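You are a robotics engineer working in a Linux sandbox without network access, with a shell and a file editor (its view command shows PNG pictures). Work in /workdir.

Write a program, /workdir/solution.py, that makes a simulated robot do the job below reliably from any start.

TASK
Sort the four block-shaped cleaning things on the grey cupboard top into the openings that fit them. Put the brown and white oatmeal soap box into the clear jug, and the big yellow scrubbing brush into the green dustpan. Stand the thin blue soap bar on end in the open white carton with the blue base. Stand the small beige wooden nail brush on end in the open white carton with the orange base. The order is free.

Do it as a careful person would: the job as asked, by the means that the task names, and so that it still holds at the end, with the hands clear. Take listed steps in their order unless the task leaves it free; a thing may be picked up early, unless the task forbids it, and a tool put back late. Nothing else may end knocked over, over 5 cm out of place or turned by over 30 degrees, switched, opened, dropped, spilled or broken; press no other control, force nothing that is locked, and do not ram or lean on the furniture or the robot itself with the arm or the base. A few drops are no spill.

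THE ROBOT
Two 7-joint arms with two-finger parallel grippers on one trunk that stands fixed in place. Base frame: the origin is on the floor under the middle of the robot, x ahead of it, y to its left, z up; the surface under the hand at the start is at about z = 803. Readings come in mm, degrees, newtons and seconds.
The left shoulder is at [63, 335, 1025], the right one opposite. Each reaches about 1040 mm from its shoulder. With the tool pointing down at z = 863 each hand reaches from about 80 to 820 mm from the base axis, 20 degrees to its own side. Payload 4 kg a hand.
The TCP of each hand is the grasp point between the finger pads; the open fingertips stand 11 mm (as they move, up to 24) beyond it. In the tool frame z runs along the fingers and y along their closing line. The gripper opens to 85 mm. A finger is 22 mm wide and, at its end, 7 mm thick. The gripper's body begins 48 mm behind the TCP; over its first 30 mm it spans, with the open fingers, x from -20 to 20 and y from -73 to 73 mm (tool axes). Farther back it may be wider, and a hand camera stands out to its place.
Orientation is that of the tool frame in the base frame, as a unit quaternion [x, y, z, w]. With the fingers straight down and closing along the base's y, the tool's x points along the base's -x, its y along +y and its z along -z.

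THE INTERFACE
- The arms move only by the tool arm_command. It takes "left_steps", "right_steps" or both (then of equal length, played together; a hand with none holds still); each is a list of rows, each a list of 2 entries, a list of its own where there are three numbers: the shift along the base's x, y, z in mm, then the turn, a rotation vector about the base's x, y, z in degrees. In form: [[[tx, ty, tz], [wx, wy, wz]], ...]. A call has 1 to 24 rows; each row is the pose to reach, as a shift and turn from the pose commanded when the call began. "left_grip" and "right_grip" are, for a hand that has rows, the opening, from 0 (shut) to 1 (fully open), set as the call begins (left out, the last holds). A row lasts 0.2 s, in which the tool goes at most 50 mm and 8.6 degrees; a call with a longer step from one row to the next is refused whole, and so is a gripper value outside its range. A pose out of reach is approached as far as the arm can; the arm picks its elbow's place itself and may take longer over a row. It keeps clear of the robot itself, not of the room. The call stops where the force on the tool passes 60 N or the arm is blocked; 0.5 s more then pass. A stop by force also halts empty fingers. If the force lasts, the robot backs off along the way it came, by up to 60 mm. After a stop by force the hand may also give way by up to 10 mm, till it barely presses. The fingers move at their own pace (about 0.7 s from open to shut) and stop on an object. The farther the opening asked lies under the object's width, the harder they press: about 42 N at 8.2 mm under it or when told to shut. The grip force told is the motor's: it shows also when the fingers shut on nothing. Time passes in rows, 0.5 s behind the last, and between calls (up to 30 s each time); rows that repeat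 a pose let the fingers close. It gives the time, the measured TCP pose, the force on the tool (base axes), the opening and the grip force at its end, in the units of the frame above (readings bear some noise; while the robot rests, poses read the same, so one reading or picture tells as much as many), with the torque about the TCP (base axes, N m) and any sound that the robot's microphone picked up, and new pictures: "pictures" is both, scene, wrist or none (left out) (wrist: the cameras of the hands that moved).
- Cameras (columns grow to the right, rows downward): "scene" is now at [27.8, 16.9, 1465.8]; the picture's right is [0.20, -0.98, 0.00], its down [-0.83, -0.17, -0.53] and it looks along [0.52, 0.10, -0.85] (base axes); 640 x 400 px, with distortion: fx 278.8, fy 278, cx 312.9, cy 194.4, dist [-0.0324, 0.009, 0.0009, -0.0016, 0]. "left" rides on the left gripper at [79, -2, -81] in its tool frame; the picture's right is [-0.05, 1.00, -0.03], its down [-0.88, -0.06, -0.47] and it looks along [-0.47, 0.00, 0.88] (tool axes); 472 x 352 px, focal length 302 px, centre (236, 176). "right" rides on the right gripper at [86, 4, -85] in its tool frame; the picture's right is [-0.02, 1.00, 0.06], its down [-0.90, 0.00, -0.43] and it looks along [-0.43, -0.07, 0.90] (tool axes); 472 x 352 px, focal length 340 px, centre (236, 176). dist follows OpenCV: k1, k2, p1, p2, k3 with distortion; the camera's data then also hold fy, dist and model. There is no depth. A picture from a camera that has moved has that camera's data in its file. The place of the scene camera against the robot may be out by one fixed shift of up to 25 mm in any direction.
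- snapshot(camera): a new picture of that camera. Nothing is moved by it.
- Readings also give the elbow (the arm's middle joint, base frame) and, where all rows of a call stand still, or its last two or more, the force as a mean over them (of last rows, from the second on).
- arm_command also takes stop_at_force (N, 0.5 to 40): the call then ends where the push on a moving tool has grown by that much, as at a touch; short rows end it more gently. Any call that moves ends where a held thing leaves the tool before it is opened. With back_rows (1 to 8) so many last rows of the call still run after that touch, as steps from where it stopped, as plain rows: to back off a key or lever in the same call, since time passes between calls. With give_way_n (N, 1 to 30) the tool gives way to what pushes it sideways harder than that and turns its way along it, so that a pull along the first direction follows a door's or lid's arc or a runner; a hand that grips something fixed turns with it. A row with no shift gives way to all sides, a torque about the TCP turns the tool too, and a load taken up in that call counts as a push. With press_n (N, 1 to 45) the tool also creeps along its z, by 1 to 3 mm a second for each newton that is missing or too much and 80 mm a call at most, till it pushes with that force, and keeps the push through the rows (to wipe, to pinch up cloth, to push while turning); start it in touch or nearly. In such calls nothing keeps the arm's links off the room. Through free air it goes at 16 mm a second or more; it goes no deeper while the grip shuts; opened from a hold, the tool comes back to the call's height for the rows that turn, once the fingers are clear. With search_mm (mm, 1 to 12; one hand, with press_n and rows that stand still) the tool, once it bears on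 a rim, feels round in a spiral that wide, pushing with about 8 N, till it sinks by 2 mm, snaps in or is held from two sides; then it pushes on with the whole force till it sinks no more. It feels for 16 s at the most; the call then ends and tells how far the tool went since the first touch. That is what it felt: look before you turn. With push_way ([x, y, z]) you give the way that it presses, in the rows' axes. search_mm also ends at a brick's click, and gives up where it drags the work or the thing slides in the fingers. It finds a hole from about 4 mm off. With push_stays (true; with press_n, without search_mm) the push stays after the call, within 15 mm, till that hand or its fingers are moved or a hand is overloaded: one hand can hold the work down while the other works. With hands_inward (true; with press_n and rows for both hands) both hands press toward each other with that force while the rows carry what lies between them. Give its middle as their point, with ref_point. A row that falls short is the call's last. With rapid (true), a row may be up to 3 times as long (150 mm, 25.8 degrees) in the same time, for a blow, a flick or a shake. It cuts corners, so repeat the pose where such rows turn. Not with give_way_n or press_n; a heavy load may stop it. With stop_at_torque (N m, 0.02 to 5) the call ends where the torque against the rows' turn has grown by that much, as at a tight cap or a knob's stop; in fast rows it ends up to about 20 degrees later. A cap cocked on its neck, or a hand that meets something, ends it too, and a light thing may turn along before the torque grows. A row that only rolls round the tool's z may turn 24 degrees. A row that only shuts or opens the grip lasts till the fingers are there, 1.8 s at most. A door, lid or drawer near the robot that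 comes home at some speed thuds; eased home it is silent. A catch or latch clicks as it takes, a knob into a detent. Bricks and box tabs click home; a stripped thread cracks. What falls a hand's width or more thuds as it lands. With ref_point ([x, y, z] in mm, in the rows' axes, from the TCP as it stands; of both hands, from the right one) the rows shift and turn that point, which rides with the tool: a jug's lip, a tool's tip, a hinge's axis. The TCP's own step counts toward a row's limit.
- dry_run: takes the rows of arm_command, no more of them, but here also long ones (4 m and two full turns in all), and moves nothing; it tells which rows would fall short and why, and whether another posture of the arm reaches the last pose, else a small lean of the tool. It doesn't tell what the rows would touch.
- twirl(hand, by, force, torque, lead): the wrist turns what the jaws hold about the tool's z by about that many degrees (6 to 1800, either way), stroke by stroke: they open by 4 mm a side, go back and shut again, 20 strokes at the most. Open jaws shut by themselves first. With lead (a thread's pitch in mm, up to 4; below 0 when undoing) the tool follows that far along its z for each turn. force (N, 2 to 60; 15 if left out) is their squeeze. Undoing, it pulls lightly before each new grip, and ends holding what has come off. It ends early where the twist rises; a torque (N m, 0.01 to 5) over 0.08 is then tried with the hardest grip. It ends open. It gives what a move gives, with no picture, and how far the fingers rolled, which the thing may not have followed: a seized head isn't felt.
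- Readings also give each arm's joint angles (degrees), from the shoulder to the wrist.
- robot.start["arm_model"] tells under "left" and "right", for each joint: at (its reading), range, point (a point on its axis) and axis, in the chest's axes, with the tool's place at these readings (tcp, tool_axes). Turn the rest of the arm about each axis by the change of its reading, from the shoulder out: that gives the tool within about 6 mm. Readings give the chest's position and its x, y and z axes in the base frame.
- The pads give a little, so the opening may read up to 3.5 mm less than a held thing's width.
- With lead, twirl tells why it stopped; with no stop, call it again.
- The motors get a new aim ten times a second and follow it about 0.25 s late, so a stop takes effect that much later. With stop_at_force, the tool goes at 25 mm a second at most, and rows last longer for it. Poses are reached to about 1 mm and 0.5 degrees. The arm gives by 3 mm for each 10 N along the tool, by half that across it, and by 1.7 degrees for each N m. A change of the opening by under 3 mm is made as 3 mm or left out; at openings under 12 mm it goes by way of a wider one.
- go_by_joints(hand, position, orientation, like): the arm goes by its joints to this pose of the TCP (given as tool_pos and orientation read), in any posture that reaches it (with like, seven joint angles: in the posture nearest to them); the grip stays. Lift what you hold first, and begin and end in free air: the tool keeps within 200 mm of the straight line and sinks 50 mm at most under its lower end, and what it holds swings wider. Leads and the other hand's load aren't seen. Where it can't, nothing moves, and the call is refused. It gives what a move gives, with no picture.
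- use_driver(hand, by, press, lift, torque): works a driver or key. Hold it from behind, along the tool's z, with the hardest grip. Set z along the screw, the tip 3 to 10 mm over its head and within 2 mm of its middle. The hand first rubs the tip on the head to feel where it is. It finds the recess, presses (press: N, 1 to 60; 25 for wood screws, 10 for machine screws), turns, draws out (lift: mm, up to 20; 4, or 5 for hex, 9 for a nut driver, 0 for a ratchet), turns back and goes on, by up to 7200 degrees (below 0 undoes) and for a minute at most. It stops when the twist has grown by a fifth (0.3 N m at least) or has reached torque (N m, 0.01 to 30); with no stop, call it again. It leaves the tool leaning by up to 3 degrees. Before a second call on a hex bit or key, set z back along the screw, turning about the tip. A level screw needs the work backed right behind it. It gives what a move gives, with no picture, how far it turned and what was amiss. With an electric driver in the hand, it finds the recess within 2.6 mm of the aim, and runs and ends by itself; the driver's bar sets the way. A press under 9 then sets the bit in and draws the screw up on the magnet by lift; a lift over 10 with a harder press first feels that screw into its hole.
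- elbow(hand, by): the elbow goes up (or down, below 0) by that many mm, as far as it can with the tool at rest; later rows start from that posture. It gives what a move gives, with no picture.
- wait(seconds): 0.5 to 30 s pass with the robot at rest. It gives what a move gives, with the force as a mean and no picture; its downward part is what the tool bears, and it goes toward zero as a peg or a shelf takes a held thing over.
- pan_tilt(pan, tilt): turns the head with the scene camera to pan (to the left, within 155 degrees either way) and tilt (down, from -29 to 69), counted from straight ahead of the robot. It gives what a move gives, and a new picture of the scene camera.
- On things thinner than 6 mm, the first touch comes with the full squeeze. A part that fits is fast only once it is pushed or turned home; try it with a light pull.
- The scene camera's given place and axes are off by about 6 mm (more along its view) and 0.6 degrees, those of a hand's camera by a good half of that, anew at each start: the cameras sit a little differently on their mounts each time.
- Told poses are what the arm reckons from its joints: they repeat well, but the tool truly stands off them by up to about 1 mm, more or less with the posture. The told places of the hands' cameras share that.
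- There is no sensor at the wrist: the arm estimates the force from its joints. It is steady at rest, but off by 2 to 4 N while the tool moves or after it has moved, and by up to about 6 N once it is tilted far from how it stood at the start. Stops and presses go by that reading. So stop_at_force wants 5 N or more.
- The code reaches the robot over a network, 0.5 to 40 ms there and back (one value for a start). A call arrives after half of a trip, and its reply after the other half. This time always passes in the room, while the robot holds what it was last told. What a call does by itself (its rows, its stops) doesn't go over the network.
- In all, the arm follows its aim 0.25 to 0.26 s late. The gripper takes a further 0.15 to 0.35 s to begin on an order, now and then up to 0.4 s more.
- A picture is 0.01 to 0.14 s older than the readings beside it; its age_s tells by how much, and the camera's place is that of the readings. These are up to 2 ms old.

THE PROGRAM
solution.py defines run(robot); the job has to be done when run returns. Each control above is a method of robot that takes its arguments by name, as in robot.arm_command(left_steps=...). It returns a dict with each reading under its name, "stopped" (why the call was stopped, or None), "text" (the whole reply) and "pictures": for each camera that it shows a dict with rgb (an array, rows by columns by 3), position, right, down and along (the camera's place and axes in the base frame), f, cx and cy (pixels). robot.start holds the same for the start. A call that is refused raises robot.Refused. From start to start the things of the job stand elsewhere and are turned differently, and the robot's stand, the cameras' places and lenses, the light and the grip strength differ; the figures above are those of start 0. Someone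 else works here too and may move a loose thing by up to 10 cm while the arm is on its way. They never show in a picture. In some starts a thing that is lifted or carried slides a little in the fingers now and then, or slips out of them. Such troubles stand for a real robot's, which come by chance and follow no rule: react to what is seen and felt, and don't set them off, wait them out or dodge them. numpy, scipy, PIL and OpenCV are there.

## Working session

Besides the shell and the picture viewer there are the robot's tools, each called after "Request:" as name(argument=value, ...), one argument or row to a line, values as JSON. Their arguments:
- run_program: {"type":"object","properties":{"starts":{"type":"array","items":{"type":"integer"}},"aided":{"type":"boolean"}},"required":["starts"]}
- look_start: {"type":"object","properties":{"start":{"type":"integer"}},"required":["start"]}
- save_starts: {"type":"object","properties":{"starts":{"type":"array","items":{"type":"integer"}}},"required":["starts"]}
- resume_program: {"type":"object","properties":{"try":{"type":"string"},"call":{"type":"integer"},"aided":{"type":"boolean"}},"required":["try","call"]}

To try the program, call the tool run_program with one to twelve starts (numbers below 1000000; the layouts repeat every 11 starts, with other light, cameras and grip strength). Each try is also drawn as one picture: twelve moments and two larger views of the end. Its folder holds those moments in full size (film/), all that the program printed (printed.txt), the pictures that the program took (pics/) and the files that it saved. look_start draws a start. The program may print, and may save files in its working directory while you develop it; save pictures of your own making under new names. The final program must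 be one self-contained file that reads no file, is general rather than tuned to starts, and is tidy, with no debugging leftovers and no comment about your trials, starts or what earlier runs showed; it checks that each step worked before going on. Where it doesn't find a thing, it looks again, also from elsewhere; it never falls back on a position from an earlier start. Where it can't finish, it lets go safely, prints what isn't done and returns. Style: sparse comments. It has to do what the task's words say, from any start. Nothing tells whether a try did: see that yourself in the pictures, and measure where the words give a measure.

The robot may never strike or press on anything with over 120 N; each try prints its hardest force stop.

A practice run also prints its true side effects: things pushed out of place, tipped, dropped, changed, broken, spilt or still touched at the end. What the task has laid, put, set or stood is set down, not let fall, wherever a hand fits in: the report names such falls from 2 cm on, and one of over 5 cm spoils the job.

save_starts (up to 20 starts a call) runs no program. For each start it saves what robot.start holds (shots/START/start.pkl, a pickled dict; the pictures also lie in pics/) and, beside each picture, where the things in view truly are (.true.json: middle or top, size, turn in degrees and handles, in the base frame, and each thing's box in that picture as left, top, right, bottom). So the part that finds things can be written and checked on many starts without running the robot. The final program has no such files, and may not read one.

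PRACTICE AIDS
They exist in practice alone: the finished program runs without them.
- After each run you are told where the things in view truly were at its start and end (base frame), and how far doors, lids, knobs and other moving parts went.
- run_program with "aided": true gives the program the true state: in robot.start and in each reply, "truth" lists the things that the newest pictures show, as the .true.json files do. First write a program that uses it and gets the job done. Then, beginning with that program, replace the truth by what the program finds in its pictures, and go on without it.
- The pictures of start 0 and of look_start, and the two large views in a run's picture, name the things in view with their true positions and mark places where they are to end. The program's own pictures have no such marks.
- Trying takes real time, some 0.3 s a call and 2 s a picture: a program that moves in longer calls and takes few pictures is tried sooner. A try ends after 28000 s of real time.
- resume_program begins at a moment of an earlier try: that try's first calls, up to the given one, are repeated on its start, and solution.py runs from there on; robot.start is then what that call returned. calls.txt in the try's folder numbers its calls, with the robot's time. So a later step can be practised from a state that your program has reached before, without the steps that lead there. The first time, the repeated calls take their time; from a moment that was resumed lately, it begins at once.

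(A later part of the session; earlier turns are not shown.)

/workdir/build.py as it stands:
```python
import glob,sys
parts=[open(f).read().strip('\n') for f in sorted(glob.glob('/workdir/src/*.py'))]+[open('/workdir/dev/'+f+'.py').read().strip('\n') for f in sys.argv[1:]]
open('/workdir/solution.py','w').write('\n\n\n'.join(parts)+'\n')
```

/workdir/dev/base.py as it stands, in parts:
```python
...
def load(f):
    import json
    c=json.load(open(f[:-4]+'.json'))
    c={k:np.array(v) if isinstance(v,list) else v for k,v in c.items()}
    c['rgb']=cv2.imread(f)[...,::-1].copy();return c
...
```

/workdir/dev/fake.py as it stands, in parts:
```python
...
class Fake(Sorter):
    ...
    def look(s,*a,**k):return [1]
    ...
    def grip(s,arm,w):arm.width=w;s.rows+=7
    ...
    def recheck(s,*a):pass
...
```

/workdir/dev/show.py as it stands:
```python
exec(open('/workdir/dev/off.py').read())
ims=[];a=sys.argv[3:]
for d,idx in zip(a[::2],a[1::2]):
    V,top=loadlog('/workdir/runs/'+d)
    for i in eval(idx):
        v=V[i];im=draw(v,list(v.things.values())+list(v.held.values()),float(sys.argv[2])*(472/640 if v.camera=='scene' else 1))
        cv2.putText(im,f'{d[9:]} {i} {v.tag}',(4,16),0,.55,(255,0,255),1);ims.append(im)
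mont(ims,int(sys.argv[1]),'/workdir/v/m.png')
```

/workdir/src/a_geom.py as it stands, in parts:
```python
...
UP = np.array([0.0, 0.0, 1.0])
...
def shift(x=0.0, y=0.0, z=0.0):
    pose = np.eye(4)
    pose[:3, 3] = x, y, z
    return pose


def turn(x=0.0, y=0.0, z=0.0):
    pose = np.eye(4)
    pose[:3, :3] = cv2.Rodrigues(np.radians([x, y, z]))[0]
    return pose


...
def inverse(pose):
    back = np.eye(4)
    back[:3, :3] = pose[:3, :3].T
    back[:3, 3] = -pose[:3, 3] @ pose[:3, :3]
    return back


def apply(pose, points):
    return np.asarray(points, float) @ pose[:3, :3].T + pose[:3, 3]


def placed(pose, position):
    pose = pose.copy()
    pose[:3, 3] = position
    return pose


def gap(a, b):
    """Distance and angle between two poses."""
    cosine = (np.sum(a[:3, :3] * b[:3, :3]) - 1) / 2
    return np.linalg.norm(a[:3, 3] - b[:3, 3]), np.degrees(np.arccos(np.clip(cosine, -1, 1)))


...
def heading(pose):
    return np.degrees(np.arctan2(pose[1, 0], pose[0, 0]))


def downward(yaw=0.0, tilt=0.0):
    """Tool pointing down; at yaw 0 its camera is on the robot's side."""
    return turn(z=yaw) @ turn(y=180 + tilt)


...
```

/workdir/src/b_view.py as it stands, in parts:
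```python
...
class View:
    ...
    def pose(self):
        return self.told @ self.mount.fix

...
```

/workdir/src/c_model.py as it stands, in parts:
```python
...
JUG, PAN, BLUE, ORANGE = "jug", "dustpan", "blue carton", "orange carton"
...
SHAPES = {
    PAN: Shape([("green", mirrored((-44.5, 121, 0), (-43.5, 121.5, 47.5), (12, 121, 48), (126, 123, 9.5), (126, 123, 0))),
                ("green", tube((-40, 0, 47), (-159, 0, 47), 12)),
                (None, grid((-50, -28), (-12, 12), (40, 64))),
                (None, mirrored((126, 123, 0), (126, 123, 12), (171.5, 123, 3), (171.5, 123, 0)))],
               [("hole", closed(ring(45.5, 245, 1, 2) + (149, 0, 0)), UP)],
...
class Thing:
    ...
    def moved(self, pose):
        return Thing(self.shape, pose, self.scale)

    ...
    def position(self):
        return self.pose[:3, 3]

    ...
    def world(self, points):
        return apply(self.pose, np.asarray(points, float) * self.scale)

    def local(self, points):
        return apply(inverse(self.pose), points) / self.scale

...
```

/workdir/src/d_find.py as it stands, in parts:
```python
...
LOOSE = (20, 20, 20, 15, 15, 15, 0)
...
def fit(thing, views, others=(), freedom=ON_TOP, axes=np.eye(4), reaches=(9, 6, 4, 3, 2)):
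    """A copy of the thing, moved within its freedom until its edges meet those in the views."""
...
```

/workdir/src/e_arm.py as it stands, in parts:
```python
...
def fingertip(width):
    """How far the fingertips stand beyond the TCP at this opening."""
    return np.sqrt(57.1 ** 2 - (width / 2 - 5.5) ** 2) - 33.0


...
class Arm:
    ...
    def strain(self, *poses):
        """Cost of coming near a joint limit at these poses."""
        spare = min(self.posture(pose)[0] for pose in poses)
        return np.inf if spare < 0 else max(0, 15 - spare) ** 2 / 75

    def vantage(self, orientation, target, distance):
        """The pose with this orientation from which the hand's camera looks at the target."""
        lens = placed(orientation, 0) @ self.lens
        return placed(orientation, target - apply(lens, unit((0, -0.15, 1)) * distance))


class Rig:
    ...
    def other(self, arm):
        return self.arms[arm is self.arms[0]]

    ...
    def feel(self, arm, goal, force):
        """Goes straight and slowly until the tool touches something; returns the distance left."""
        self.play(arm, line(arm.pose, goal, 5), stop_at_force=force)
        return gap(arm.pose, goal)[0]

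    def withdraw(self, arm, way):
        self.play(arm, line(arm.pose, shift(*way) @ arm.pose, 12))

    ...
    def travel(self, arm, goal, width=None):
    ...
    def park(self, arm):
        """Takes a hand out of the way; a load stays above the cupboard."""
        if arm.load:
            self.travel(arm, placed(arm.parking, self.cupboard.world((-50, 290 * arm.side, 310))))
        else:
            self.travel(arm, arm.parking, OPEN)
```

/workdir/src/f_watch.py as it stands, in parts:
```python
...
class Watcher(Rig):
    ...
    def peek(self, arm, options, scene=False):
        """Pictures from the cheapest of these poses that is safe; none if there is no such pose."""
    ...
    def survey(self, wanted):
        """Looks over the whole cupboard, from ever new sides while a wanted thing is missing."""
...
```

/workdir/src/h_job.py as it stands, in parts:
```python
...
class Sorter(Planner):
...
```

```bash
cd /workdir && W=150 ./lg 008_start4 424 430 a; W=150 ./lg 008_start4 555 625 a; echo;  W=250 ./lg 008_start1 90 100 a; grep -h -E "^ *(9[3-9])\.[0-9]" runs/008_start1/log.txt | cut -c90-400; grep -h STOP runs/008*/log.txt | sed -E 's/.*STOP//; s/row [0-9]+//; s/(left|right) joints allow.*//' | sort | uniq -c | cut -c1-250
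```

```text
 424.7 recheck blue carton v76 err[0.7 0.9 0.1] tilt 0/0 blue c 0.64 n266 d0.9 | blue c 0.70 n71 d3.6 | jug 0.58 n249 d3.2
 424.7 lower left blue soap bar blue carton 
 425.8 . arm_c l 2 {'saf': 8} [ 538. -155. 1014.] w 8.8 F [ 0. -3. -2.] q [ 45 54 -19 30 25 93 120] 
 427.6 . arm_c l 21 {'saf': 6} [ 537. -154. 990.] w 8.8 F [-1. -1. -2.] q [ 44 54 -19 35 25 88 119] STOP stopped in row 7 (left hand): touch
 429.0 . arm_c l 4 {} [ 537. -154. 1018.] w 8.8 F [-1. -2. 0.] q [ 45 54 -19 29 25 93 120] 
 429.0 inspect left
 559.3 . arm_c l 18 {} [ 299. 561. 1181.] w 85.2 F [ 0. -1. -2.] q [-22 2 24 80 -1 98 85] 
 563.5 . arm_c r 18 {} [ 534. -162. 1016.] w 8.8 F [-2. 1. -0.] q [ 38 26 33 83 -20 72 -124] 
 564.5 recheck blue carton v103 err[ 0.2 -0.4 0.1] tilt 0/0 blue c 0.62 n259 d1.7 | blue c 0.71 n71 d3.5 | jug 0.52 n196 d5.1
 564.5 lower right blue soap bar blue carton 
 565.6 . arm_c r 2 {'saf': 8} [ 533. -163. 1012.] w 8.8 F [1. 2. 1.] q [ 37 26 32 83 -20 71 -122] 
 570.3 . arm_c r 21 {'saf': 6} [ 534. -163. 916.] w 8.8 F [0. 1. 1.] q [ 36 31 30 93 -25 56 -117] 
 571.4 . arm_c r 1 {'right_grip': 0.15} [ 534. -162. 915.] w 11.2 F [1. 1. 2.] q [ 36 32 30 93 -25 57 -116] 
 574.0 . arm_c r 10 {} [ 534. -163. 1017.] w 11.2 F [-1. 1. -2.] q [ 37 26 32 82 -20 72 -122] 
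 575.9 . arm_c r 7 {} [ 550. -116. 1044.] w 11.2 F [ 1. 1. -0.] q [ 45 40 30 54 -2 96 -110] 
 581.5 . arm_c r 1 {'right_grip': 1.0} [ 551. -117. 1044.] w 11.2 F [2. 1. 0.] q [ 45 40 29 54 -2 96 -110] 
 582.5 recheck blue carton v105 err[ -11.8 -26.4 -129.9] tilt 25/0 blue c 0.21 n244 d14.3
 582.5 TROUBLE in check_stowed right blue soap bar the blue carton does not show where it was
 582.5 TROUBLE in stow right blue soap bar the blue carton does not show where it was
 582.5 survey 
 588.1 . arm_c r 19 {} [ 300. -560. 1180.] w 11.2 F [-1. 1. 1.] q [-4 2 43 80 -1 98 86] 
 588.8 . arm_c r 1 {'right_grip': 1.0} [ 300. -560. 1180.] w 11.2 F [0. 1. 1.] q [-4 2 43 80 -1 98 86] 
 594.2 . arm_c l 19 {} [ 380. 56. 1113.] w 85.2 F [ 0. -1. -2.] q [ 27 14 -26 81 16 85 101] 
 597.9 . arm_c l 10 {} [ 495. 32. 1084.] w 85.2 F [ 1. 0. -1.] q [ 37 40 -10 45 17 107 48] 
 601.7 . arm_c l 10 {} [ 478. 6. 1050.] w 85.2 F [-1. -2. -2.] q [28 17 -8 89 -2 55 15] 
 604.9 . arm_c l 8 {} [ 440. 119. 1099.] w 85.2 F [-1. -0. -1.] q [ 38 5 1 95 13 64 -42] 
 609.1 . arm_c l 13 {} [ 534. 176. 1068.] w 85.2 F [-0. -1. -0.] q [ 18 26 16 72 -22 85 -81] 
 614.2 . arm_c l 17 {} [ 300. 560. 1180.] w 85.2 F [-0. -1. -0.] q [-21 2 24 80 -1 98 85] 
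 618.6 . arm_c r 17 {} [ 380. -119. 1118.] w 11.6 F [ 0. 0. -1.] q [ 36 6 -5 88 10 82 113] 
 619.9 . arm_c r 1 {'right_grip': 1.0} [ 380. -119. 1118.] w 11.6 F [ 0. 1. -1.] q [ 36 6 -5 88 10 82 113] 
 624.0 . arm_c r 10 {} [ 493. -88. 1089.] w 11.6 F [-0. 1. -0.] q [ 41 32 9 56 7 100 58] 

 90.4 recheck scrubbing brush v14 err[-0.2 -0.1 -0.1] tilt 0/4 scrubb 0.77 n197 d0.7 | blue c 0.70 n88 d0.6 | blue s 0.83 n97 d0.5 | soap b 0.61 n36 d3.9 | jug 0.49 n70 d2.9
 93.8 . arm_c l 14 {'saf': 8} [357. 56. 876.] w 43.1 F [-1. -0. -1.] q [ 19 30 -37 109 28 49 -7] 
 95.2 . arm_c l 1 {'left_grip': 0.18} [357. 56. 876.] w 26.0 F [-1. 0. -1.] q [ 19 30 -37 109 28 49 -7] 
 96.8 . arm_c l 15 {} [354. 54. 944.] w 15.2 F [-2. -0. -3.] q [ 16 24 -40 103 22 60 -1] STOP stopped in row 6 (left hand): the held thing left the tool; the commanded pose is now the measured one stopped in row 6 (left hand)=the held thing left the 
 96.8 TROUBLE in pick scrubbing brush the left hand has lost what it held
 96.8 survey 
 99.9 . arm_c l 3 {'saf': 15} [348. 108. 968.] w 15.2 F [ 0. -1. -1.] q [ 7 16 -42 107 16 61 7] 
  30 -37 109  28  49  -7] 
30 -37 109  28  49  -7] 
60  -1] STOP stopped in row 6 (left hand): the held thing left the tool; the commanded pose is now the measured one stopped in row 6 (left hand)=the held thing left the tool; the commanded pose is now the measured one


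  16 -42 107  16  61   7] 
      2  stopped in  (left hand): the force on the tool changed by as much as was asked; the commanded pose now lies on the row's line, as far along as the tool got stopped in row 11 (left hand)=the force on the tool changed by as much as was asked; 
      5  stopped in  (left hand): the force on the tool changed by as much as was asked; the commanded pose now lies on the row's line, as far along as the tool got stopped in row 12 (left hand)=the force on the tool changed by as much as was asked; 
      1  stopped in  (left hand): the force on the tool changed by as much as was asked; the commanded pose now lies on the row's line, as far along as the tool got stopped in row 7 (left hand)=the force on the tool changed by as much as was asked; t
      1  stopped in  (left hand): the held thing left the tool; the commanded pose is now the measured one heard=thud stopped in row 10 (left hand)=the held thing left the tool; the commanded pose is now the measured one
      1  stopped in  (left hand): the held thing left the tool; the commanded pose is now the measured one stopped in row 3 (left hand)=the held thing left the tool; the commanded pose is now the measured one
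      1  stopped in  (left hand): the held thing left the tool; the commanded pose is now the measured one stopped in row 5 (left hand)=the held thing left the tool; the commanded pose is now the measured one
      1  stopped in  (left hand): the held thing left the tool; the commanded pose is now the measured one stopped in row 6 (left hand)=the held thing left the tool; the commanded pose is now the measured one
      1  stopped in  (left hand): the held thing left the tool; the commanded pose is now the measured one stopped in row 7 (left hand)=the held thing left the tool; the commanded pose is now the measured one
```

```bash
cd /workdir && export OMP_NUM_THREADS=1 OPENBLAS_NUM_THREADS=1 && cat > dev/moves.py <<'E'
# movements of things that are not in hand, from the aid's truth
import pickle,sys,numpy as np
for d in sys.argv[1:]:
    S=pickle.load(open('/workdir/runs/'+d+'/shots.pkl','rb'));last={};print(d)
    for i,p in enumerate(S):
        T=p['truth'] or []
        for t in T:
            n=t['name'];c=np.array(t['centre'])
            if n in p.get('held',{}):last.pop(n,None);last[n]=None;continue
            if n=='light bulb box':
                ks=[k for k in last if k.startswith('box')]
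                if len(ks)<2 and all(np.linalg.norm(last[k][0]-c)>20 for k in ks):n='box%d'%len(ks)
                else:n=min(ks,key=lambda k:np.linalg.norm(last[k][0]-c))
            if n in last:
                l=last[n]
                if l is None:print(f"  {p['t']:.0f} v{i} {n} released at {c} tilt {t['tilt']} yaw {t['yaw']}")
                elif np.linalg.norm(l[0]-c)>2.5 or abs(l[2]-t['tilt'])>2 or abs((l[1]-t['yaw']+180)%360-180)>3:print(f"  {l[3]:.0f}-{p['t']:.0f} v{i} {n} moved {c-l[0]} yaw {(t['yaw']-l[1]+180)%360-180:.0f} tilt {t['tilt']}")
            last[n]=(c,t['yaw'],t['tilt'],p['t'])
E
python dev/moves.py 008_start{0,1,2,3,5}; python dev/moves.py 008_start4 | head -12; python dev/show.py 3 1.4 008_start4 "[76,77,103,104,105,106]"
```

```text
008_start0
  89-101 v16 scrubbing brush moved [ 46. -22.   0.] yaw 0 tilt 0
  195 v33 scrubbing brush released at [469. 380. 849.] tilt 0 yaw -97.0
  284 v47 soap box released at [563. 105. 853.] tilt 90 yaw -104.0
  363 v61 nail brush released at [319.  77. 854.] tilt 84 yaw -74.0
  446 v75 blue soap bar released at [ 436. -211.  835.] tilt 90 yaw 57.0
008_start1
  90-107 v16 measuring jug moved [4. 1. 0.] yaw -1 tilt 0
  90-107 v16 scrubbing brush moved [9. 9. 0.] yaw 9 tilt 0
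  201 v33 scrubbing brush released at [465. 314. 837.] tilt 0 yaw -95.0
  288 v47 soap box released at [529.  55. 841.] tilt 90 yaw -176.0
  488 v83 nail brush released at [ 644. -202.  842.] tilt 90 yaw 102.0
008_start4
  122 v18 scrubbing brush released at [495. 288. 851.] tilt 0 yaw -90.0
  122-135 v20 box0 moved [ 42. -31.   0.] yaw 2 tilt 0
  271 v45 soap box released at [577.  35. 855.] tilt 90 yaw 85.0
  342 v59 nail brush released at [ 372. -269.  855.] tilt 83 yaw 0.0
  582 v105 blue soap bar released at [ 551. -133.  966.] tilt 90 yaw -89.0
  564-582 v105 box0 moved [ 12.  26. 130.] yaw 30 tilt 25
  582-590 v107 blue soap bar moved [-257. -433.  135.] yaw 128 tilt 90
  582-590 v107 box1 moved [ -70. -297.  265.] yaw -141 tilt 7
  582-590 v107 box0 moved [-185. -140. -130.] yaw -89 tilt 0
  610-621 v113 box0 moved [ 27. 142. 203.] yaw -25 tilt 3
  621-621 v113 box0 moved [ -27. -142. -203.] yaw 25 tilt 0Traceback (most recent call last):
  File "/workdir/dev/moves.py", line 18, in <module>
    last[n]=(c,t['yaw'],t['tilt'],p['t'])
               ~^^^^^^^
KeyError: 'yaw'
```

View /workdir/v/m.png

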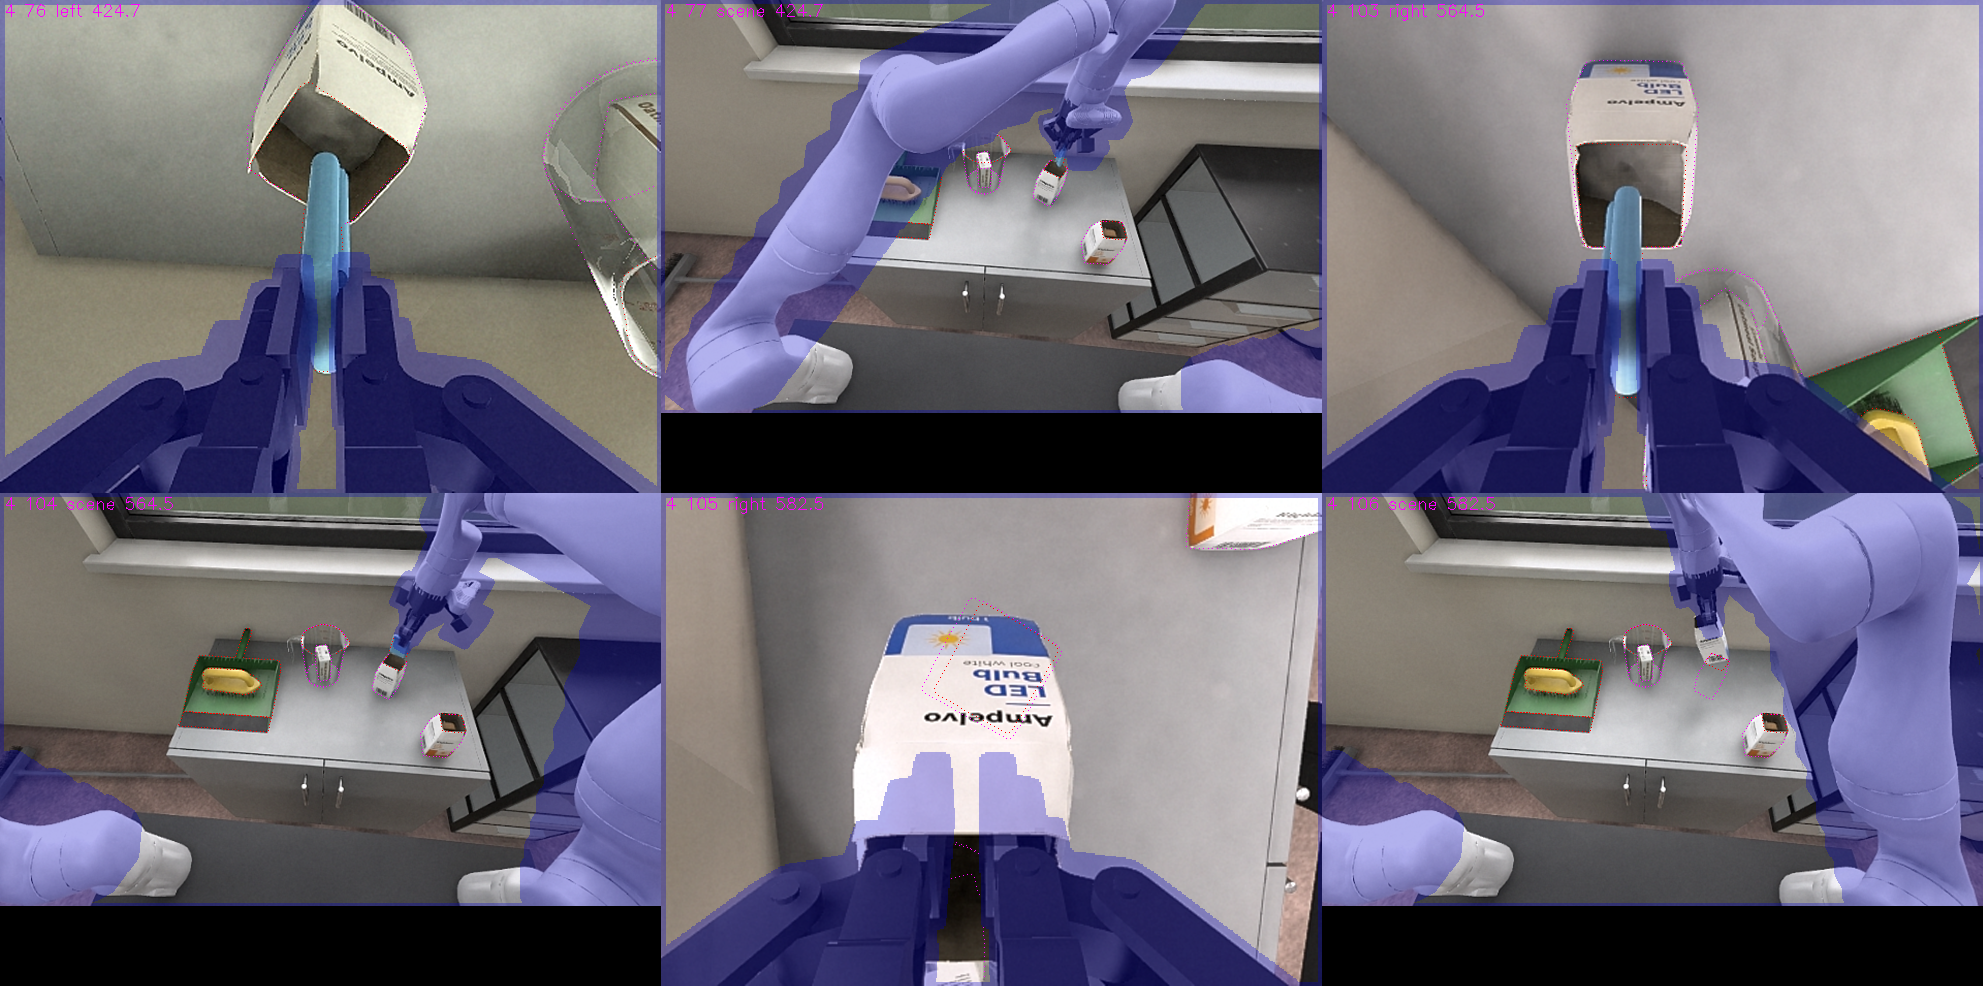

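```bash
cd /workdir && export OMP_NUM_THREADS=1 OPENBLAS_NUM_THREADS=1 && sed -i "s/        for t in T:/        for t in [t for t in T if 'yaw' in t and 'tilt' in t]:/" dev/moves.py && python dev/moves.py 008_start{1,2,3,5} | cut -c1-110; cat > dev/probe.py <<'E'
def _work(s):
    np.set_printoptions(precision=1, suppress=True, linewidth=220)
    s.survey(SHAPES)
    for name in (BLUE, ORANGE):
        c = s.things[name]; arm = s.arms[int(c.position[1] < 0)]
        s.park(s.other(arm))
        for axis in (0, 90):
            c = s.things[name]
            T = min((c.pose @ downward(axis + k) for k in (0, 180)), key=lambda T: arm.strain(shift(z=150) @ T) + gap(T, arm.pose)[1] / 90)
            s.travel(arm, shift(z=200) @ T, 0)
            s.recheck(s.look(arm), name)
            T = placed(T, s.things[name].position)
            out = []
            for d in (3, 5, 7, 10, 14, 20, 30, 36):
                s.feel(arm, shift(z=120.5 - d + 23) @ T, 8)
                s.grip(arm, 42); w = arm.width
                out.append(f'{120.5 - (arm.pose[2, 3] - T[2, 3] - fingertip(w)):.1f}:{w:.1f}')
                s.grip(arm, 0)
            s.withdraw(arm, UP * 100)
            V = s.look(arm); s.recheck(V, name)
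            tr = min([t for t in s.robot.snapshot(camera=arm.hand)['truth'] if t['name'] == 'light bulb box'], key=lambda t: np.linalg.norm(t['centre'] - T[:3, 3]))
            print(name, 'closing along', 'y' if axis == 0 else 'x', *out, 'tcp in model', s.things[name].local(T[:3, 3]), 'yaw %.1f' % heading(inverse(s.things[name].pose) @ T), 'truth in model', s.things[name].local(tr['centre']), tr['yaw'] - round(heading(s.things[name].pose)))
Sorter.work = _work
E
python build.py probe log
```

```text
008_start1
  90-107 v16 measuring jug moved [4. 1. 0.] yaw -1 tilt 0
  90-107 v16 scrubbing brush moved [9. 9. 0.] yaw 9 tilt 0
  201 v33 scrubbing brush released at [465. 314. 837.] tilt 0 yaw -95.0
  288 v47 soap box released at [529.  55. 841.] tilt 90 yaw -176.0
  488 v83 nail brush released at [ 644. -202.  842.] tilt 90 yaw 102.0
  559 v97 blue soap bar released at [ 329. -200.  823.] tilt 90 yaw 40.0
008_start2
  123 v18 scrubbing brush released at [480. 285. 849.] tilt 0 yaw -102.0
  207 v32 soap box released at [555. -17. 854.] tilt 90 yaw -57.0
  186-207 v32 measuring jug moved [-31.   0.   0.] yaw -7 tilt 0
  356 v60 nail brush released at [ 338. -261.  854.] tilt 84 yaw -88.0
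  438 v74 blue soap bar released at [382. -29. 836.] tilt 90 yaw 14.0
  424-438 v74 box0 moved [-1.  0.  0.] yaw -5 tilt 0
008_start3
  89-105 v16 scrubbing brush moved [ 38. -71.   0.] yaw 0 tilt 0
  167-183 v31 scrubbing brush moved [-1. -3.  0.] yaw -1 tilt 0
  276 v48 scrubbing brush released at [476. 344. 852.] tilt 0 yaw -86.0
  478 v91 soap box released at [444. 256. 856.] tilt 90 yaw 4.0
  467-478 v91 scrubbing brush moved [35. 16. -1.] yaw 22 tilt 0
008_start5
  120 v18 scrubbing brush released at [434. 286. 846.] tilt 0 yaw -86.0
  211 v32 soap box released at [419.  98. 818.] tilt 0 yaw 92.0
  368 v60 soap box released at [578.  50. 851.] tilt 90 yaw 75.0
  387-407 v66 nail brush moved [ 0. -7.  0.] yaw -1 tilt 0
  529 v89 nail brush released at [ 622. -210.  851.] tilt 90 yaw -99.0
  604 v103 blue soap bar released at [ 489. -169.  833.] tilt 90 yaw -116.0
```

Request:
run_program(
  starts=[0],
  aided=true,
)

```text
start 0: the program ran to its end; ended at 121 s after 72 calls; force stops 0; side effects: none; picture: runs/009_start0/film.png
truly, at the start (base frame, mm): blue soap bar middle [548.0, -45.0, 808.0], turned -111.0 degrees; light bulb box middle [437.0, -209.0, 862.0], turned -10.0 degrees; nail brush middle [339.0, -255.0, 820.0], turned 125.0 degrees; light bulb box middle [319.0, 70.0, 862.0], turned 16.0 degrees; soap box middle [440.0, 108.0, 820.0], turned 172.0 degrees; measuring jug middle [569.0, 118.0, 876.0], turned 69.0 degrees; scrubbing brush middle [361.0, 220.0, 845.0], turned 175.0 degrees; dustpan middle [509.0, 374.0, 835.0], turned 173.0 degrees
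truly, at the end (base frame, mm): blue soap bar middle [548.0, -45.0, 808.0], turned -111.0 degrees; light bulb box middle [446.0, -163.0, 862.0], turned -10.0 degrees; nail brush middle [339.0, -255.0, 820.0], turned 125.0 degrees; light bulb box middle [319.0, 70.0, 862.0], turned 16.0 degrees; soap box middle [440.0, 108.0, 820.0], turned 172.0 degrees; measuring jug middle [569.0, 118.0, 876.0], turned 69.0 degrees; scrubbing brush middle [361.0, 220.0, 845.0], turned 175.0 degrees; dustpan middle [509.0, 374.0, 835.0], turned 173.0 degrees
(most recent call last):
  File "solution.py", line 1554, in run
    try: _run(robot)
         ~~~~^^^^^^^
  File "solution.py", line 1457, in run
    sorter.work()
    ~~~~~~~~~~~^^
  File "solution.py", line 1481, in _work
    V = s.look(arm); s.recheck(V, name)
                     ~~~~~~~~~^^^^^^^^^
  File "solution.py", line 1544, in _rc
    try: return rc(s, views, name, *a, **k)
                ~~^^^^^^^^^^^^^^^^^^^^^^^^^
  File "solution.py", line 1076, in recheck
    raise Trouble(f"the {name} does not show where it was")
<run_path>.Trouble: the blue carton does not show where it was
```

Request:
run_program(
  starts=[11],
  aided=true,
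)

```text
start 11: the program ran to its end; ended at 118 s after 72 calls; force stops 0; side effects: none; picture: runs/010_start11/film.png
truly, at the start (base frame, mm): blue soap bar middle [548.0, -45.0, 808.0], turned -111.0 degrees; light bulb box middle [437.0, -209.0, 862.0], turned -10.0 degrees; nail brush middle [339.0, -255.0, 820.0], turned 125.0 degrees; light bulb box middle [319.0, 70.0, 862.0], turned 16.0 degrees; soap box middle [440.0, 108.0, 820.0], turned 172.0 degrees; measuring jug middle [569.0, 118.0, 876.0], turned 69.0 degrees; scrubbing brush middle [361.0, 220.0, 845.0], turned 175.0 degrees; dustpan middle [509.0, 374.0, 835.0], turned 173.0 degrees
truly, at the end (base frame, mm): blue soap bar middle [548.0, -45.0, 808.0], turned -111.0 degrees; light bulb box middle [443.0, -185.0, 862.0], turned -11.0 degrees; nail brush middle [339.0, -255.0, 820.0], turned 125.0 degrees; light bulb box middle [319.0, 70.0, 862.0], turned 16.0 degrees; soap box middle [440.0, 108.0, 820.0], turned 172.0 degrees; measuring jug middle [569.0, 118.0, 876.0], turned 69.0 degrees; scrubbing brush middle [361.0, 220.0, 845.0], turned 175.0 degrees; dustpan middle [509.0, 374.0, 835.0], turned 173.0 degrees
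(most recent call last):
  File "solution.py", line 1554, in run
    try: _run(robot)
         ~~~~^^^^^^^
  File "solution.py", line 1457, in run
    sorter.work()
    ~~~~~~~~~~~^^
  File "solution.py", line 1481, in _work
    V = s.look(arm); s.recheck(V, name)
                     ~~~~~~~~~^^^^^^^^^
  File "solution.py", line 1544, in _rc
    try: return rc(s, views, name, *a, **k)
                ~~^^^^^^^^^^^^^^^^^^^^^^^^^
  File "solution.py", line 1076, in recheck
    raise Trouble(f"the {name} does not show where it was")
<run_path>.Trouble: the blue carton does not show where it was
```

```bash
cd /workdir && W=130 ./lg 009_start0 66 125 a | cut -c1-72,100-130| head -16; W=130 ./lg 010_start11 66 125 a | cut -c1-72,100-130| head -30
```

```text
 77.5 . arm_c r 1 {'right_grip': 0.0} [ 300. -560. 1180.] w 0.0 F [-1. -86] 
 81.1 . arm_c r 15 {} [ 438. -211. 1003.] w 0.0 F [-1. -1. 0.] q [ 26 14
 82.1 recheck blue carton v12 err[ 1.9 -1.3 1.1] tilt 0/0 blue c 0.58 n30.2 | nail b 0.85 n104 d0.7
 85.3 . arm_c r 13 {'saf': 8} [ 439. -213. 945.] w 0.0 F [-1. -1. 2.] q 
 86.7 . arm_c r 1 {'right_grip': 0.49} [ 439. -213. 945.] w 42.2 F [-1.  57 -22] 
 88.5 . arm_c r 1 {'right_grip': 0.0} [ 439. -213. 945.] w 0.0 F [-1. -17 -22] 
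 89.4 . arm_c r 2 {'saf': 8} [ 438. -213. 942.] w 0.0 F [-0. -2. 2.] q [
 90.7 . arm_c r 1 {'right_grip': 0.49} [ 439. -213. 943.] w 42.9 F [-1.  57 -22] 
 92.2 . arm_c r 1 {'right_grip': 0.0} [ 439. -212. 945.] w 0.0 F [-0. -27 -23] 
 93.3 . arm_c r 2 {'saf': 8} [ 439. -213. 945.] w 0.0 F [-1. -0. 2.] q [OP stopped in row 2 (right hand
 94.8 . arm_c r 1 {'right_grip': 0.49} [ 439. -213. 944.] w 41.9 F [-0.  57 -22] 
 96.3 . arm_c r 1 {'right_grip': 0.0} [ 440. -213. 945.] w 0.0 F [-0. -17 -22] 
 97.5 . arm_c r 3 {'saf': 8} [ 439. -212. 945.] w 0.0 F [-0. -1. 3.] q [OP stopped in row 3 (right hand
 98.6 . arm_c r 1 {'right_grip': 0.49} [ 439. -213. 944.] w 41.9 F [-0.  57 -22] 
 100.6 . arm_c r 1 {'right_grip': 0.0} [ 439. -213. 945.] w 0.0 F [-0. -57 -22] 
 101.7 . arm_c r 4 {'saf': 8} [ 440. -212. 945.] w 0.0 F [-1. -0. 3.] q TOP stopped in row 3 (right han
 77.0 . arm_c r 1 {'right_grip': 0.0} [ 299. -560. 1180.] w 0.0 F [-1. 2 86] 
 80.6 . arm_c r 15 {} [ 437. -211. 1004.] w 0.0 F [-0. 1. 0.] q [ 20 14 
 81.6 recheck blue carton v12 err[ 0.8 -0.9 0.9] tilt 0/0 blue c 0.53 n20.4 | nail b 0.72 n96 d0.5
 84.8 . arm_c r 13 {'saf': 8} [ 438. -212. 945.] w 0.0 F [ 0. 1. -1.] q 
 86.1 . arm_c r 1 {'right_grip': 0.49} [ 438. -212. 945.] w 42.2 F [ 0. 58 -26] 
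 87.4 . arm_c r 1 {'right_grip': 0.0} [ 438. -212. 945.] w 0.0 F [ 0. 1. -26] 
 88.3 . arm_c r 2 {'saf': 8} [ 438. -212. 942.] w 0.0 F [0. 0. 0.] q [ 1
 89.6 . arm_c r 1 {'right_grip': 0.49} [ 438. -212. 943.] w 42.5 F [-1. 57 -26] 
 91.4 . arm_c r 1 {'right_grip': 0.0} [ 438. -213. 945.] w 0.0 F [-0. 0.-26] 
 92.4 . arm_c r 2 {'saf': 8} [ 438. -212. 945.] w 0.0 F [-0. 1. 0.] q [  stopped in row 2 (right hand):
 93.7 . arm_c r 1 {'right_grip': 0.49} [ 438. -212. 944.] w 42.2 F [ 1. 57 -27] 
 95.7 . arm_c r 1 {'right_grip': 0.0} [ 439. -212. 945.] w 0.0 F [2. 2. 27] 
 96.8 . arm_c r 3 {'saf': 8} [ 438. -212. 945.] w 0.0 F [0. 1. 2.] q [ 1stopped in row 3 (right hand): 
 98.1 . arm_c r 1 {'right_grip': 0.49} [ 439. -212. 944.] w 42.2 F [-1. 57 -26] 
 99.6 . arm_c r 1 {'right_grip': 0.0} [ 439. -212. 945.] w 0.0 F [-0. 1.-26] 
 100.7 . arm_c r 4 {'saf': 8} [ 439. -212. 945.] w 0.0 F [ 0. -0. 1.] q OP stopped in row 3 (right hand
 102.0 . arm_c r 1 {'right_grip': 0.49} [ 438. -212. 944.] w 42.2 F [ 1. 57 -26] 
 103.9 . arm_c r 1 {'right_grip': 0.0} [ 439. -212. 945.] w 0.0 F [0. 1.-26] 
 105.1 . arm_c r 5 {'saf': 8} [ 438. -212. 945.] w 0.0 F [-1. 1. 1.] q [P stopped in row 3 (right hand)
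 106.4 . arm_c r 1 {'right_grip': 0.49} [ 438. -212. 944.] w 42.2 F [-0. 57 -26] 
 107.9 . arm_c r 1 {'right_grip': 0.0} [ 439. -212. 945.] w 0.0 F [-0. -7 -26] 
 109.0 . arm_c r 7 {'saf': 8} [ 439. -212. 945.] w 0.0 F [-1. -0. 2.] q OP stopped in row 3 (right hand
 110.3 . arm_c r 1 {'right_grip': 0.49} [ 438. -212. 944.] w 42.2 F [ 0.1 57 -26] 
 112.1 . arm_c r 1 {'right_grip': 0.0} [ 439. -212. 945.] w 0.0 F [ 1. -7 -26] 
 113.0 . arm_c r 8 {'saf': 8} [ 439. -212. 945.] w 0.0 F [-0. 2. 2.] q [P stopped in row 2 (right hand)
 114.3 . arm_c r 1 {'right_grip': 0.49} [ 438. -212. 944.] w 42.2 F [ 2. 57 -26] 
 116.0 . arm_c r 1 {'right_grip': 0.0} [ 438. -212. 945.] w 0.0 F [1. 1.-26] 
 116.8 . arm_c r 10 {} [ 439. -212. 965.] w 0.0 F [0. 1. 0.] q [ 19 17 3d in row 2 (right hand): the he
 117.8 recheck blue carton v14 err[ -5.2 -24.9 0.9] tilt 0/0 blue c 0.16
 117.8 Traceback (most recent call last):
```

```bash
cd /workdir && sed -i 's/for d in (3, 5, 7, 10, 14, 20, 30, 36):/for d in (16, 24, 32, 38, 13, 11, 9):/' dev/probe.py && python build.py probe log
```

```text
(no output)
```

Request:
run_program(
  starts=[11],
  aided=true,
)

```text
start 11: the program ran to its end; ended at 318 s after 164 calls; force stops 0; side effects: none; picture: runs/011_start11/film.png
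truly, at the start (base frame, mm): blue soap bar middle [548.0, -45.0, 808.0], turned -111.0 degrees; light bulb box middle [437.0, -209.0, 862.0], turned -10.0 degrees; nail brush middle [339.0, -255.0, 820.0], turned 125.0 degrees; light bulb box middle [319.0, 70.0, 862.0], turned 16.0 degrees; soap box middle [440.0, 108.0, 820.0], turned 172.0 degrees; measuring jug middle [569.0, 118.0, 876.0], turned 69.0 degrees; scrubbing brush middle [361.0, 220.0, 845.0], turned 175.0 degrees; dustpan middle [509.0, 374.0, 835.0], turned 173.0 degrees
truly, at the end (base frame, mm): blue soap bar middle [548.0, -45.0, 808.0], turned -111.0 degrees; light bulb box middle [450.0, -212.0, 862.0], turned -10.0 degrees; nail brush middle [339.0, -255.0, 820.0], turned 125.0 degrees; light bulb box middle [331.0, 75.0, 862.0], turned 18.0 degrees; soap box middle [440.0, 108.0, 820.0], turned 172.0 degrees; measuring jug middle [569.0, 118.0, 876.0], turned 69.0 degrees; scrubbing brush middle [361.0, 220.0, 845.0], turned 175.0 degrees; dustpan middle [509.0, 374.0, 835.0], turned 173.0 degrees
blue carton closing along y 14.7:43.5 18.9:55.8 33.3:23.1 38.6:21.8 11.9:43.9 8.4:43.2 8.1:42.5 tcp in model [-1.1  2.6  0. ] yaw -0.0 truth in model [-0.6  2.  58.5] 0.0
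blue carton closing along x 13.2:44.5 23.7:28.9 32.5:11.9 38.6:10.5 8.3:43.9 5.6:43.9 6.4:44.9 tcp in model [-9.  -2.2  0. ] yaw 90.3 truth in model [ 2.2  2.3 58.5] 1.0
orange carton closing along y 13.9:45.2 20.5:44.5 32.7:17.3 37.9:16.0 11.5:43.9 9.9:43.2 6.0:43.5 tcp in model [-0.4  1.   0. ] yaw 178.8 truth in model [-1.5 -9.3 58.5] -91.0
orange carton closing along x 14.6:43.9 23.7:41.1 32.8:23.1 38.9:21.8 12.4:42.8 9.0:43.5 7.8:41.5 tcp in model [0.1 5.4 0. ] yaw 89.8 truth in model [ 0.6  2.1 58.5] -90.0
NOT DONE: the scrubbing brush is not in the dustpan.
NOT DONE: the soap box is not in the jug.
NOT DONE: the nail brush is not in the orange carton.
NOT DONE: the blue soap bar is not in the blue carton.
```

```bash
cd /workdir && cat > dev/probe.py <<'E'
def _work(s):
    np.set_printoptions(precision=1, suppress=True, linewidth=220)
    s.survey(SHAPES); rec = []
    def truth(arm, c): return min([t for t in s.robot.snapshot(camera=arm.hand)['truth'] if t['name'] == 'light bulb box'], key=lambda t: np.linalg.norm(t['centre'] - c.position))
    for name in (BLUE, ORANGE):
        c = s.things[name]; arm = s.arms[int(c.position[1] < 0)]; o = s.other(arm)
        s.park(o)
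        for axis in (0, 90):
            c = s.things[name]
            s.park(o)
            s.travel(arm, placed(arm.pose, c.position + UP * 230), 0)
            tr = truth(arm, c); c = c.moved(c.pose @ turn(z=90 * round((tr['yaw'] - heading(c.pose)) / 90)))
            T = min((c.pose @ downward(axis + k) for k in (0, 180)), key=lambda T: arm.strain(shift(z=150) @ T) + gap(T, arm.pose)[1] / 90)
            s.travel(arm, shift(z=200) @ T, 0)
            s.peek(o, [(abs(a - 50), o.vantage(turn(x=a * arm.side) @ downward(y * o.side), c.position + UP * 90, 290)) for y in (270, 225, 180) for a in (45, 50, 55, 60)])
            c = s.things[name] = fit(c, s.look(arm, o))
            pushes = [(6, 15, 0), (6, -15, 0), (6, 0, 24), (6, 0, -24), (6, 13, 21), (6, -13, 21), (6, -13, -21), (6, 13, -21), (20, 15, 0), (20, -15, 0), (20, 0, 20), (20, 0, -20), (35, 0, 17), (35, 0, -17)] if axis == 0 else \
                     [(6, 0, 20), (6, 0, -20), (6, 19, 0), (6, -19, 0), (20, 0, 20), (20, 0, -20), (20, 15, 0), (20, -15, 0), (35, 12, 0), (35, -12, 0)]
            for d, x, y in pushes:
                s.feel(arm, placed(T, c.world((0, 0, 118 - d + 24))), 8)
                s.feel(arm, placed(T, c.world((x, y, 118 - d + 24))), 8)
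                V = s.look(arm, o); f = fit(c, V, (), LOOSE, reaches=(12, 9, 6, 4, 3, 2, 2)); tr = truth(arm, c)
                rel = inverse(f.pose) @ arm.pose; rec.append((name, d, x, y, rel))
                print(name[:4], 'toolx' if (axis == 0) == (x != 0) else 'tooly', d, x, y, apply(rel, (0, 0, 24 - d)), 'yaw %.0f sc %.2f tilt %.1f/%d' % (heading(rel), f.score, np.degrees(np.arccos(f.pose[2, 2])), tr['tilt']))
                s.feel(arm, placed(T, c.world((0, 0, 118 - d + 24))), 8)
                c = s.things[name] = fit(c, s.look(arm, o))
            s.withdraw(arm, UP * 100)
    import pickle; pickle.dump(rec, open('rec.pkl', 'wb'))
Sorter.work = _work
E
python build.py probe log
```

```text
(no output)
```

Request:
run_program(
  starts=[11],
  aided=true,
)

```text
start 11: the program ran to its end; ended at 467 s after 665 calls; force stops 0; side effects: none; picture: runs/012_start11/film.png
truly, at the start (base frame, mm): blue soap bar middle [548.0, -45.0, 808.0], turned -111.0 degrees; light bulb box middle [437.0, -209.0, 862.0], turned -10.0 degrees; nail brush middle [339.0, -255.0, 820.0], turned 125.0 degrees; light bulb box middle [319.0, 70.0, 862.0], turned 16.0 degrees; soap box middle [440.0, 108.0, 820.0], turned 172.0 degrees; measuring jug middle [569.0, 118.0, 876.0], turned 69.0 degrees; scrubbing brush middle [361.0, 220.0, 845.0], turned 175.0 degrees; dustpan middle [509.0, 374.0, 835.0], turned 173.0 degrees
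truly, at the end (base frame, mm): blue soap bar middle [548.0, -45.0, 808.0], turned -111.0 degrees; light bulb box middle [435.0, -226.0, 862.0], turned -9.0 degrees; nail brush middle [339.0, -255.0, 820.0], turned 125.0 degrees; light bulb box middle [310.0, 62.0, 862.0], turned 19.0 degrees; soap box middle [440.0, 108.0, 820.0], turned 172.0 degrees; measuring jug middle [569.0, 118.0, 876.0], turned 69.0 degrees; scrubbing brush middle [361.0, 220.0, 845.0], turned 175.0 degrees; dustpan middle [509.0, 374.0, 835.0], turned 173.0 degrees
.3/0
blue tooly 35 0 -17 [  0.3  -9.1 118.4] yaw -1 sc 0.66 tilt 1.6/2
blue toolx 6 0 20 [  0.3  18.2 118.1] yaw -90 sc 0.66 tilt 0.9/0
blue toolx 6 0 -20 [  0.3 -13.3 116.1] yaw -91 sc 0.61 tilt 2.9/3
blue tooly 6 19 0 [  8.7   0.6 115.5] yaw -90 sc 0.66 tilt 4.6/4
blue tooly 6 -19 0 [ -8.4   0.3 116.8] yaw -91 sc 0.65 tilt 4.9/5
blue toolx 20 0 20 [  0.7  18.  118.6] yaw -90 sc 0.63 tilt 1.0/0
blue toolx 20 0 -20 [ -0.3 -12.9 117.6] yaw -89 sc 0.61 tilt 0.3/0
blue tooly 20 15 0 [  7.6   2.4 116.5] yaw -90 sc 0.61 tilt 2.7/2
blue tooly 20 -15 0 [ -6.9   0.5 117.1] yaw -90 sc 0.60 tilt 3.1/2
blue tooly 35 12 0 [  6.5   0.9 116.7] yaw -90 sc 0.56 tilt 3.0/3
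blue tooly 35 -12 0 [ -6.    0.6 118.5] yaw -90 sc 0.58 tilt 2.6/2
oran toolx 6 15 0 [ 14.6  -0.5 117.7] yaw 2 sc 0.58 tilt 1.4/1
oran toolx 6 -15 0 [-12.5  -1.8 121.9] yaw 2 sc 0.49 tilt 2.6/2
oran tooly 6 0 24 [ -3.   15.8 118.9] yaw 3 sc 0.45 tilt 5.9/2
oran tooly 6 0 -24 [ -0.1 -20.5 119.9] yaw 0 sc 0.34 tilt 3.3/0
oran toolx 6 13 21 [  9.2  16.1 120.3] yaw 1 sc 0.50 tilt 7.1/4
oran toolx 6 -13 21 [-12.7  16.6 120.2] yaw -1 sc 0.48 tilt 3.1/0
oran toolx 6 -13 -21 [-14.8 -17.7 116.9] yaw -0 sc 0.53 tilt 2.9/0
oran toolx 6 13 -21 [ 10.7 -18.5 119.4] yaw 3 sc 0.56 tilt 1.9/0
oran toolx 20 15 0 [ 14.1  -0.3 118. ] yaw 2 sc 0.58 tilt 1.5/1
oran toolx 20 -15 0 [-11.6  -2.6 122.4] yaw 2 sc 0.52 tilt 3.4/2
oran tooly 20 0 20 [ -4.9   9.5 119.3] yaw 3 sc 0.48 tilt 4.7/1
oran tooly 20 0 -20 [ -2.4 -12.7 118.2] yaw 1 sc 0.49 tilt 1.6/1
oran tooly 35 0 17 [ -1.9   8.4 119.7] yaw 3 sc 0.46 tilt 5.0/1
oran tooly 35 0 -17 [ -3.1 -12.4 117.7] yaw 1 sc 0.50 tilt 1.4/1
oran toolx 6 0 20 [  1.4  12.4 118.8] yaw -91 sc 0.55 tilt 2.2/0
oran toolx 6 0 -20 [  0.3 -16.4 117.3] yaw -91 sc 0.59 tilt 1.4/1
oran tooly 6 19 0 [ 13.3  -0.7 118. ] yaw -89 sc 0.62 tilt 2.1/2
oran tooly 6 -19 0 [-15.3   0.2 117.1] yaw -92 sc 0.50 tilt 1.4/3
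oran toolx 20 0 20 [  0.9  12.2 119.6] yaw -90 sc 0.56 tilt 2.3/0
oran toolx 20 0 -20 [  0.1 -16.  117.7] yaw -91 sc 0.57 tilt 1.8/0
oran tooly 20 15 0 [ 12.7   1.1 117.9] yaw -90 sc 0.64 tilt 2.0/1
oran tooly 20 -15 0 [-13.5  -1.5 116.5] yaw -87 sc 0.43 tilt 1.5/2
oran tooly 35 12 0 [ 11.2  -2.6 117.8] yaw -91 sc 0.60 tilt 2.3/2
oran tooly 35 -12 0 [ -9.   -2.1 117.6] yaw -91 sc 0.52 tilt 2.6/2
NOT DONE: the scrubbing brush is not in the dustpan.
NOT DONE: the soap box is not in the jug.
NOT DONE: the nail brush is not in the orange carton.
NOT DONE: the blue soap bar is not in the blue carton.
```

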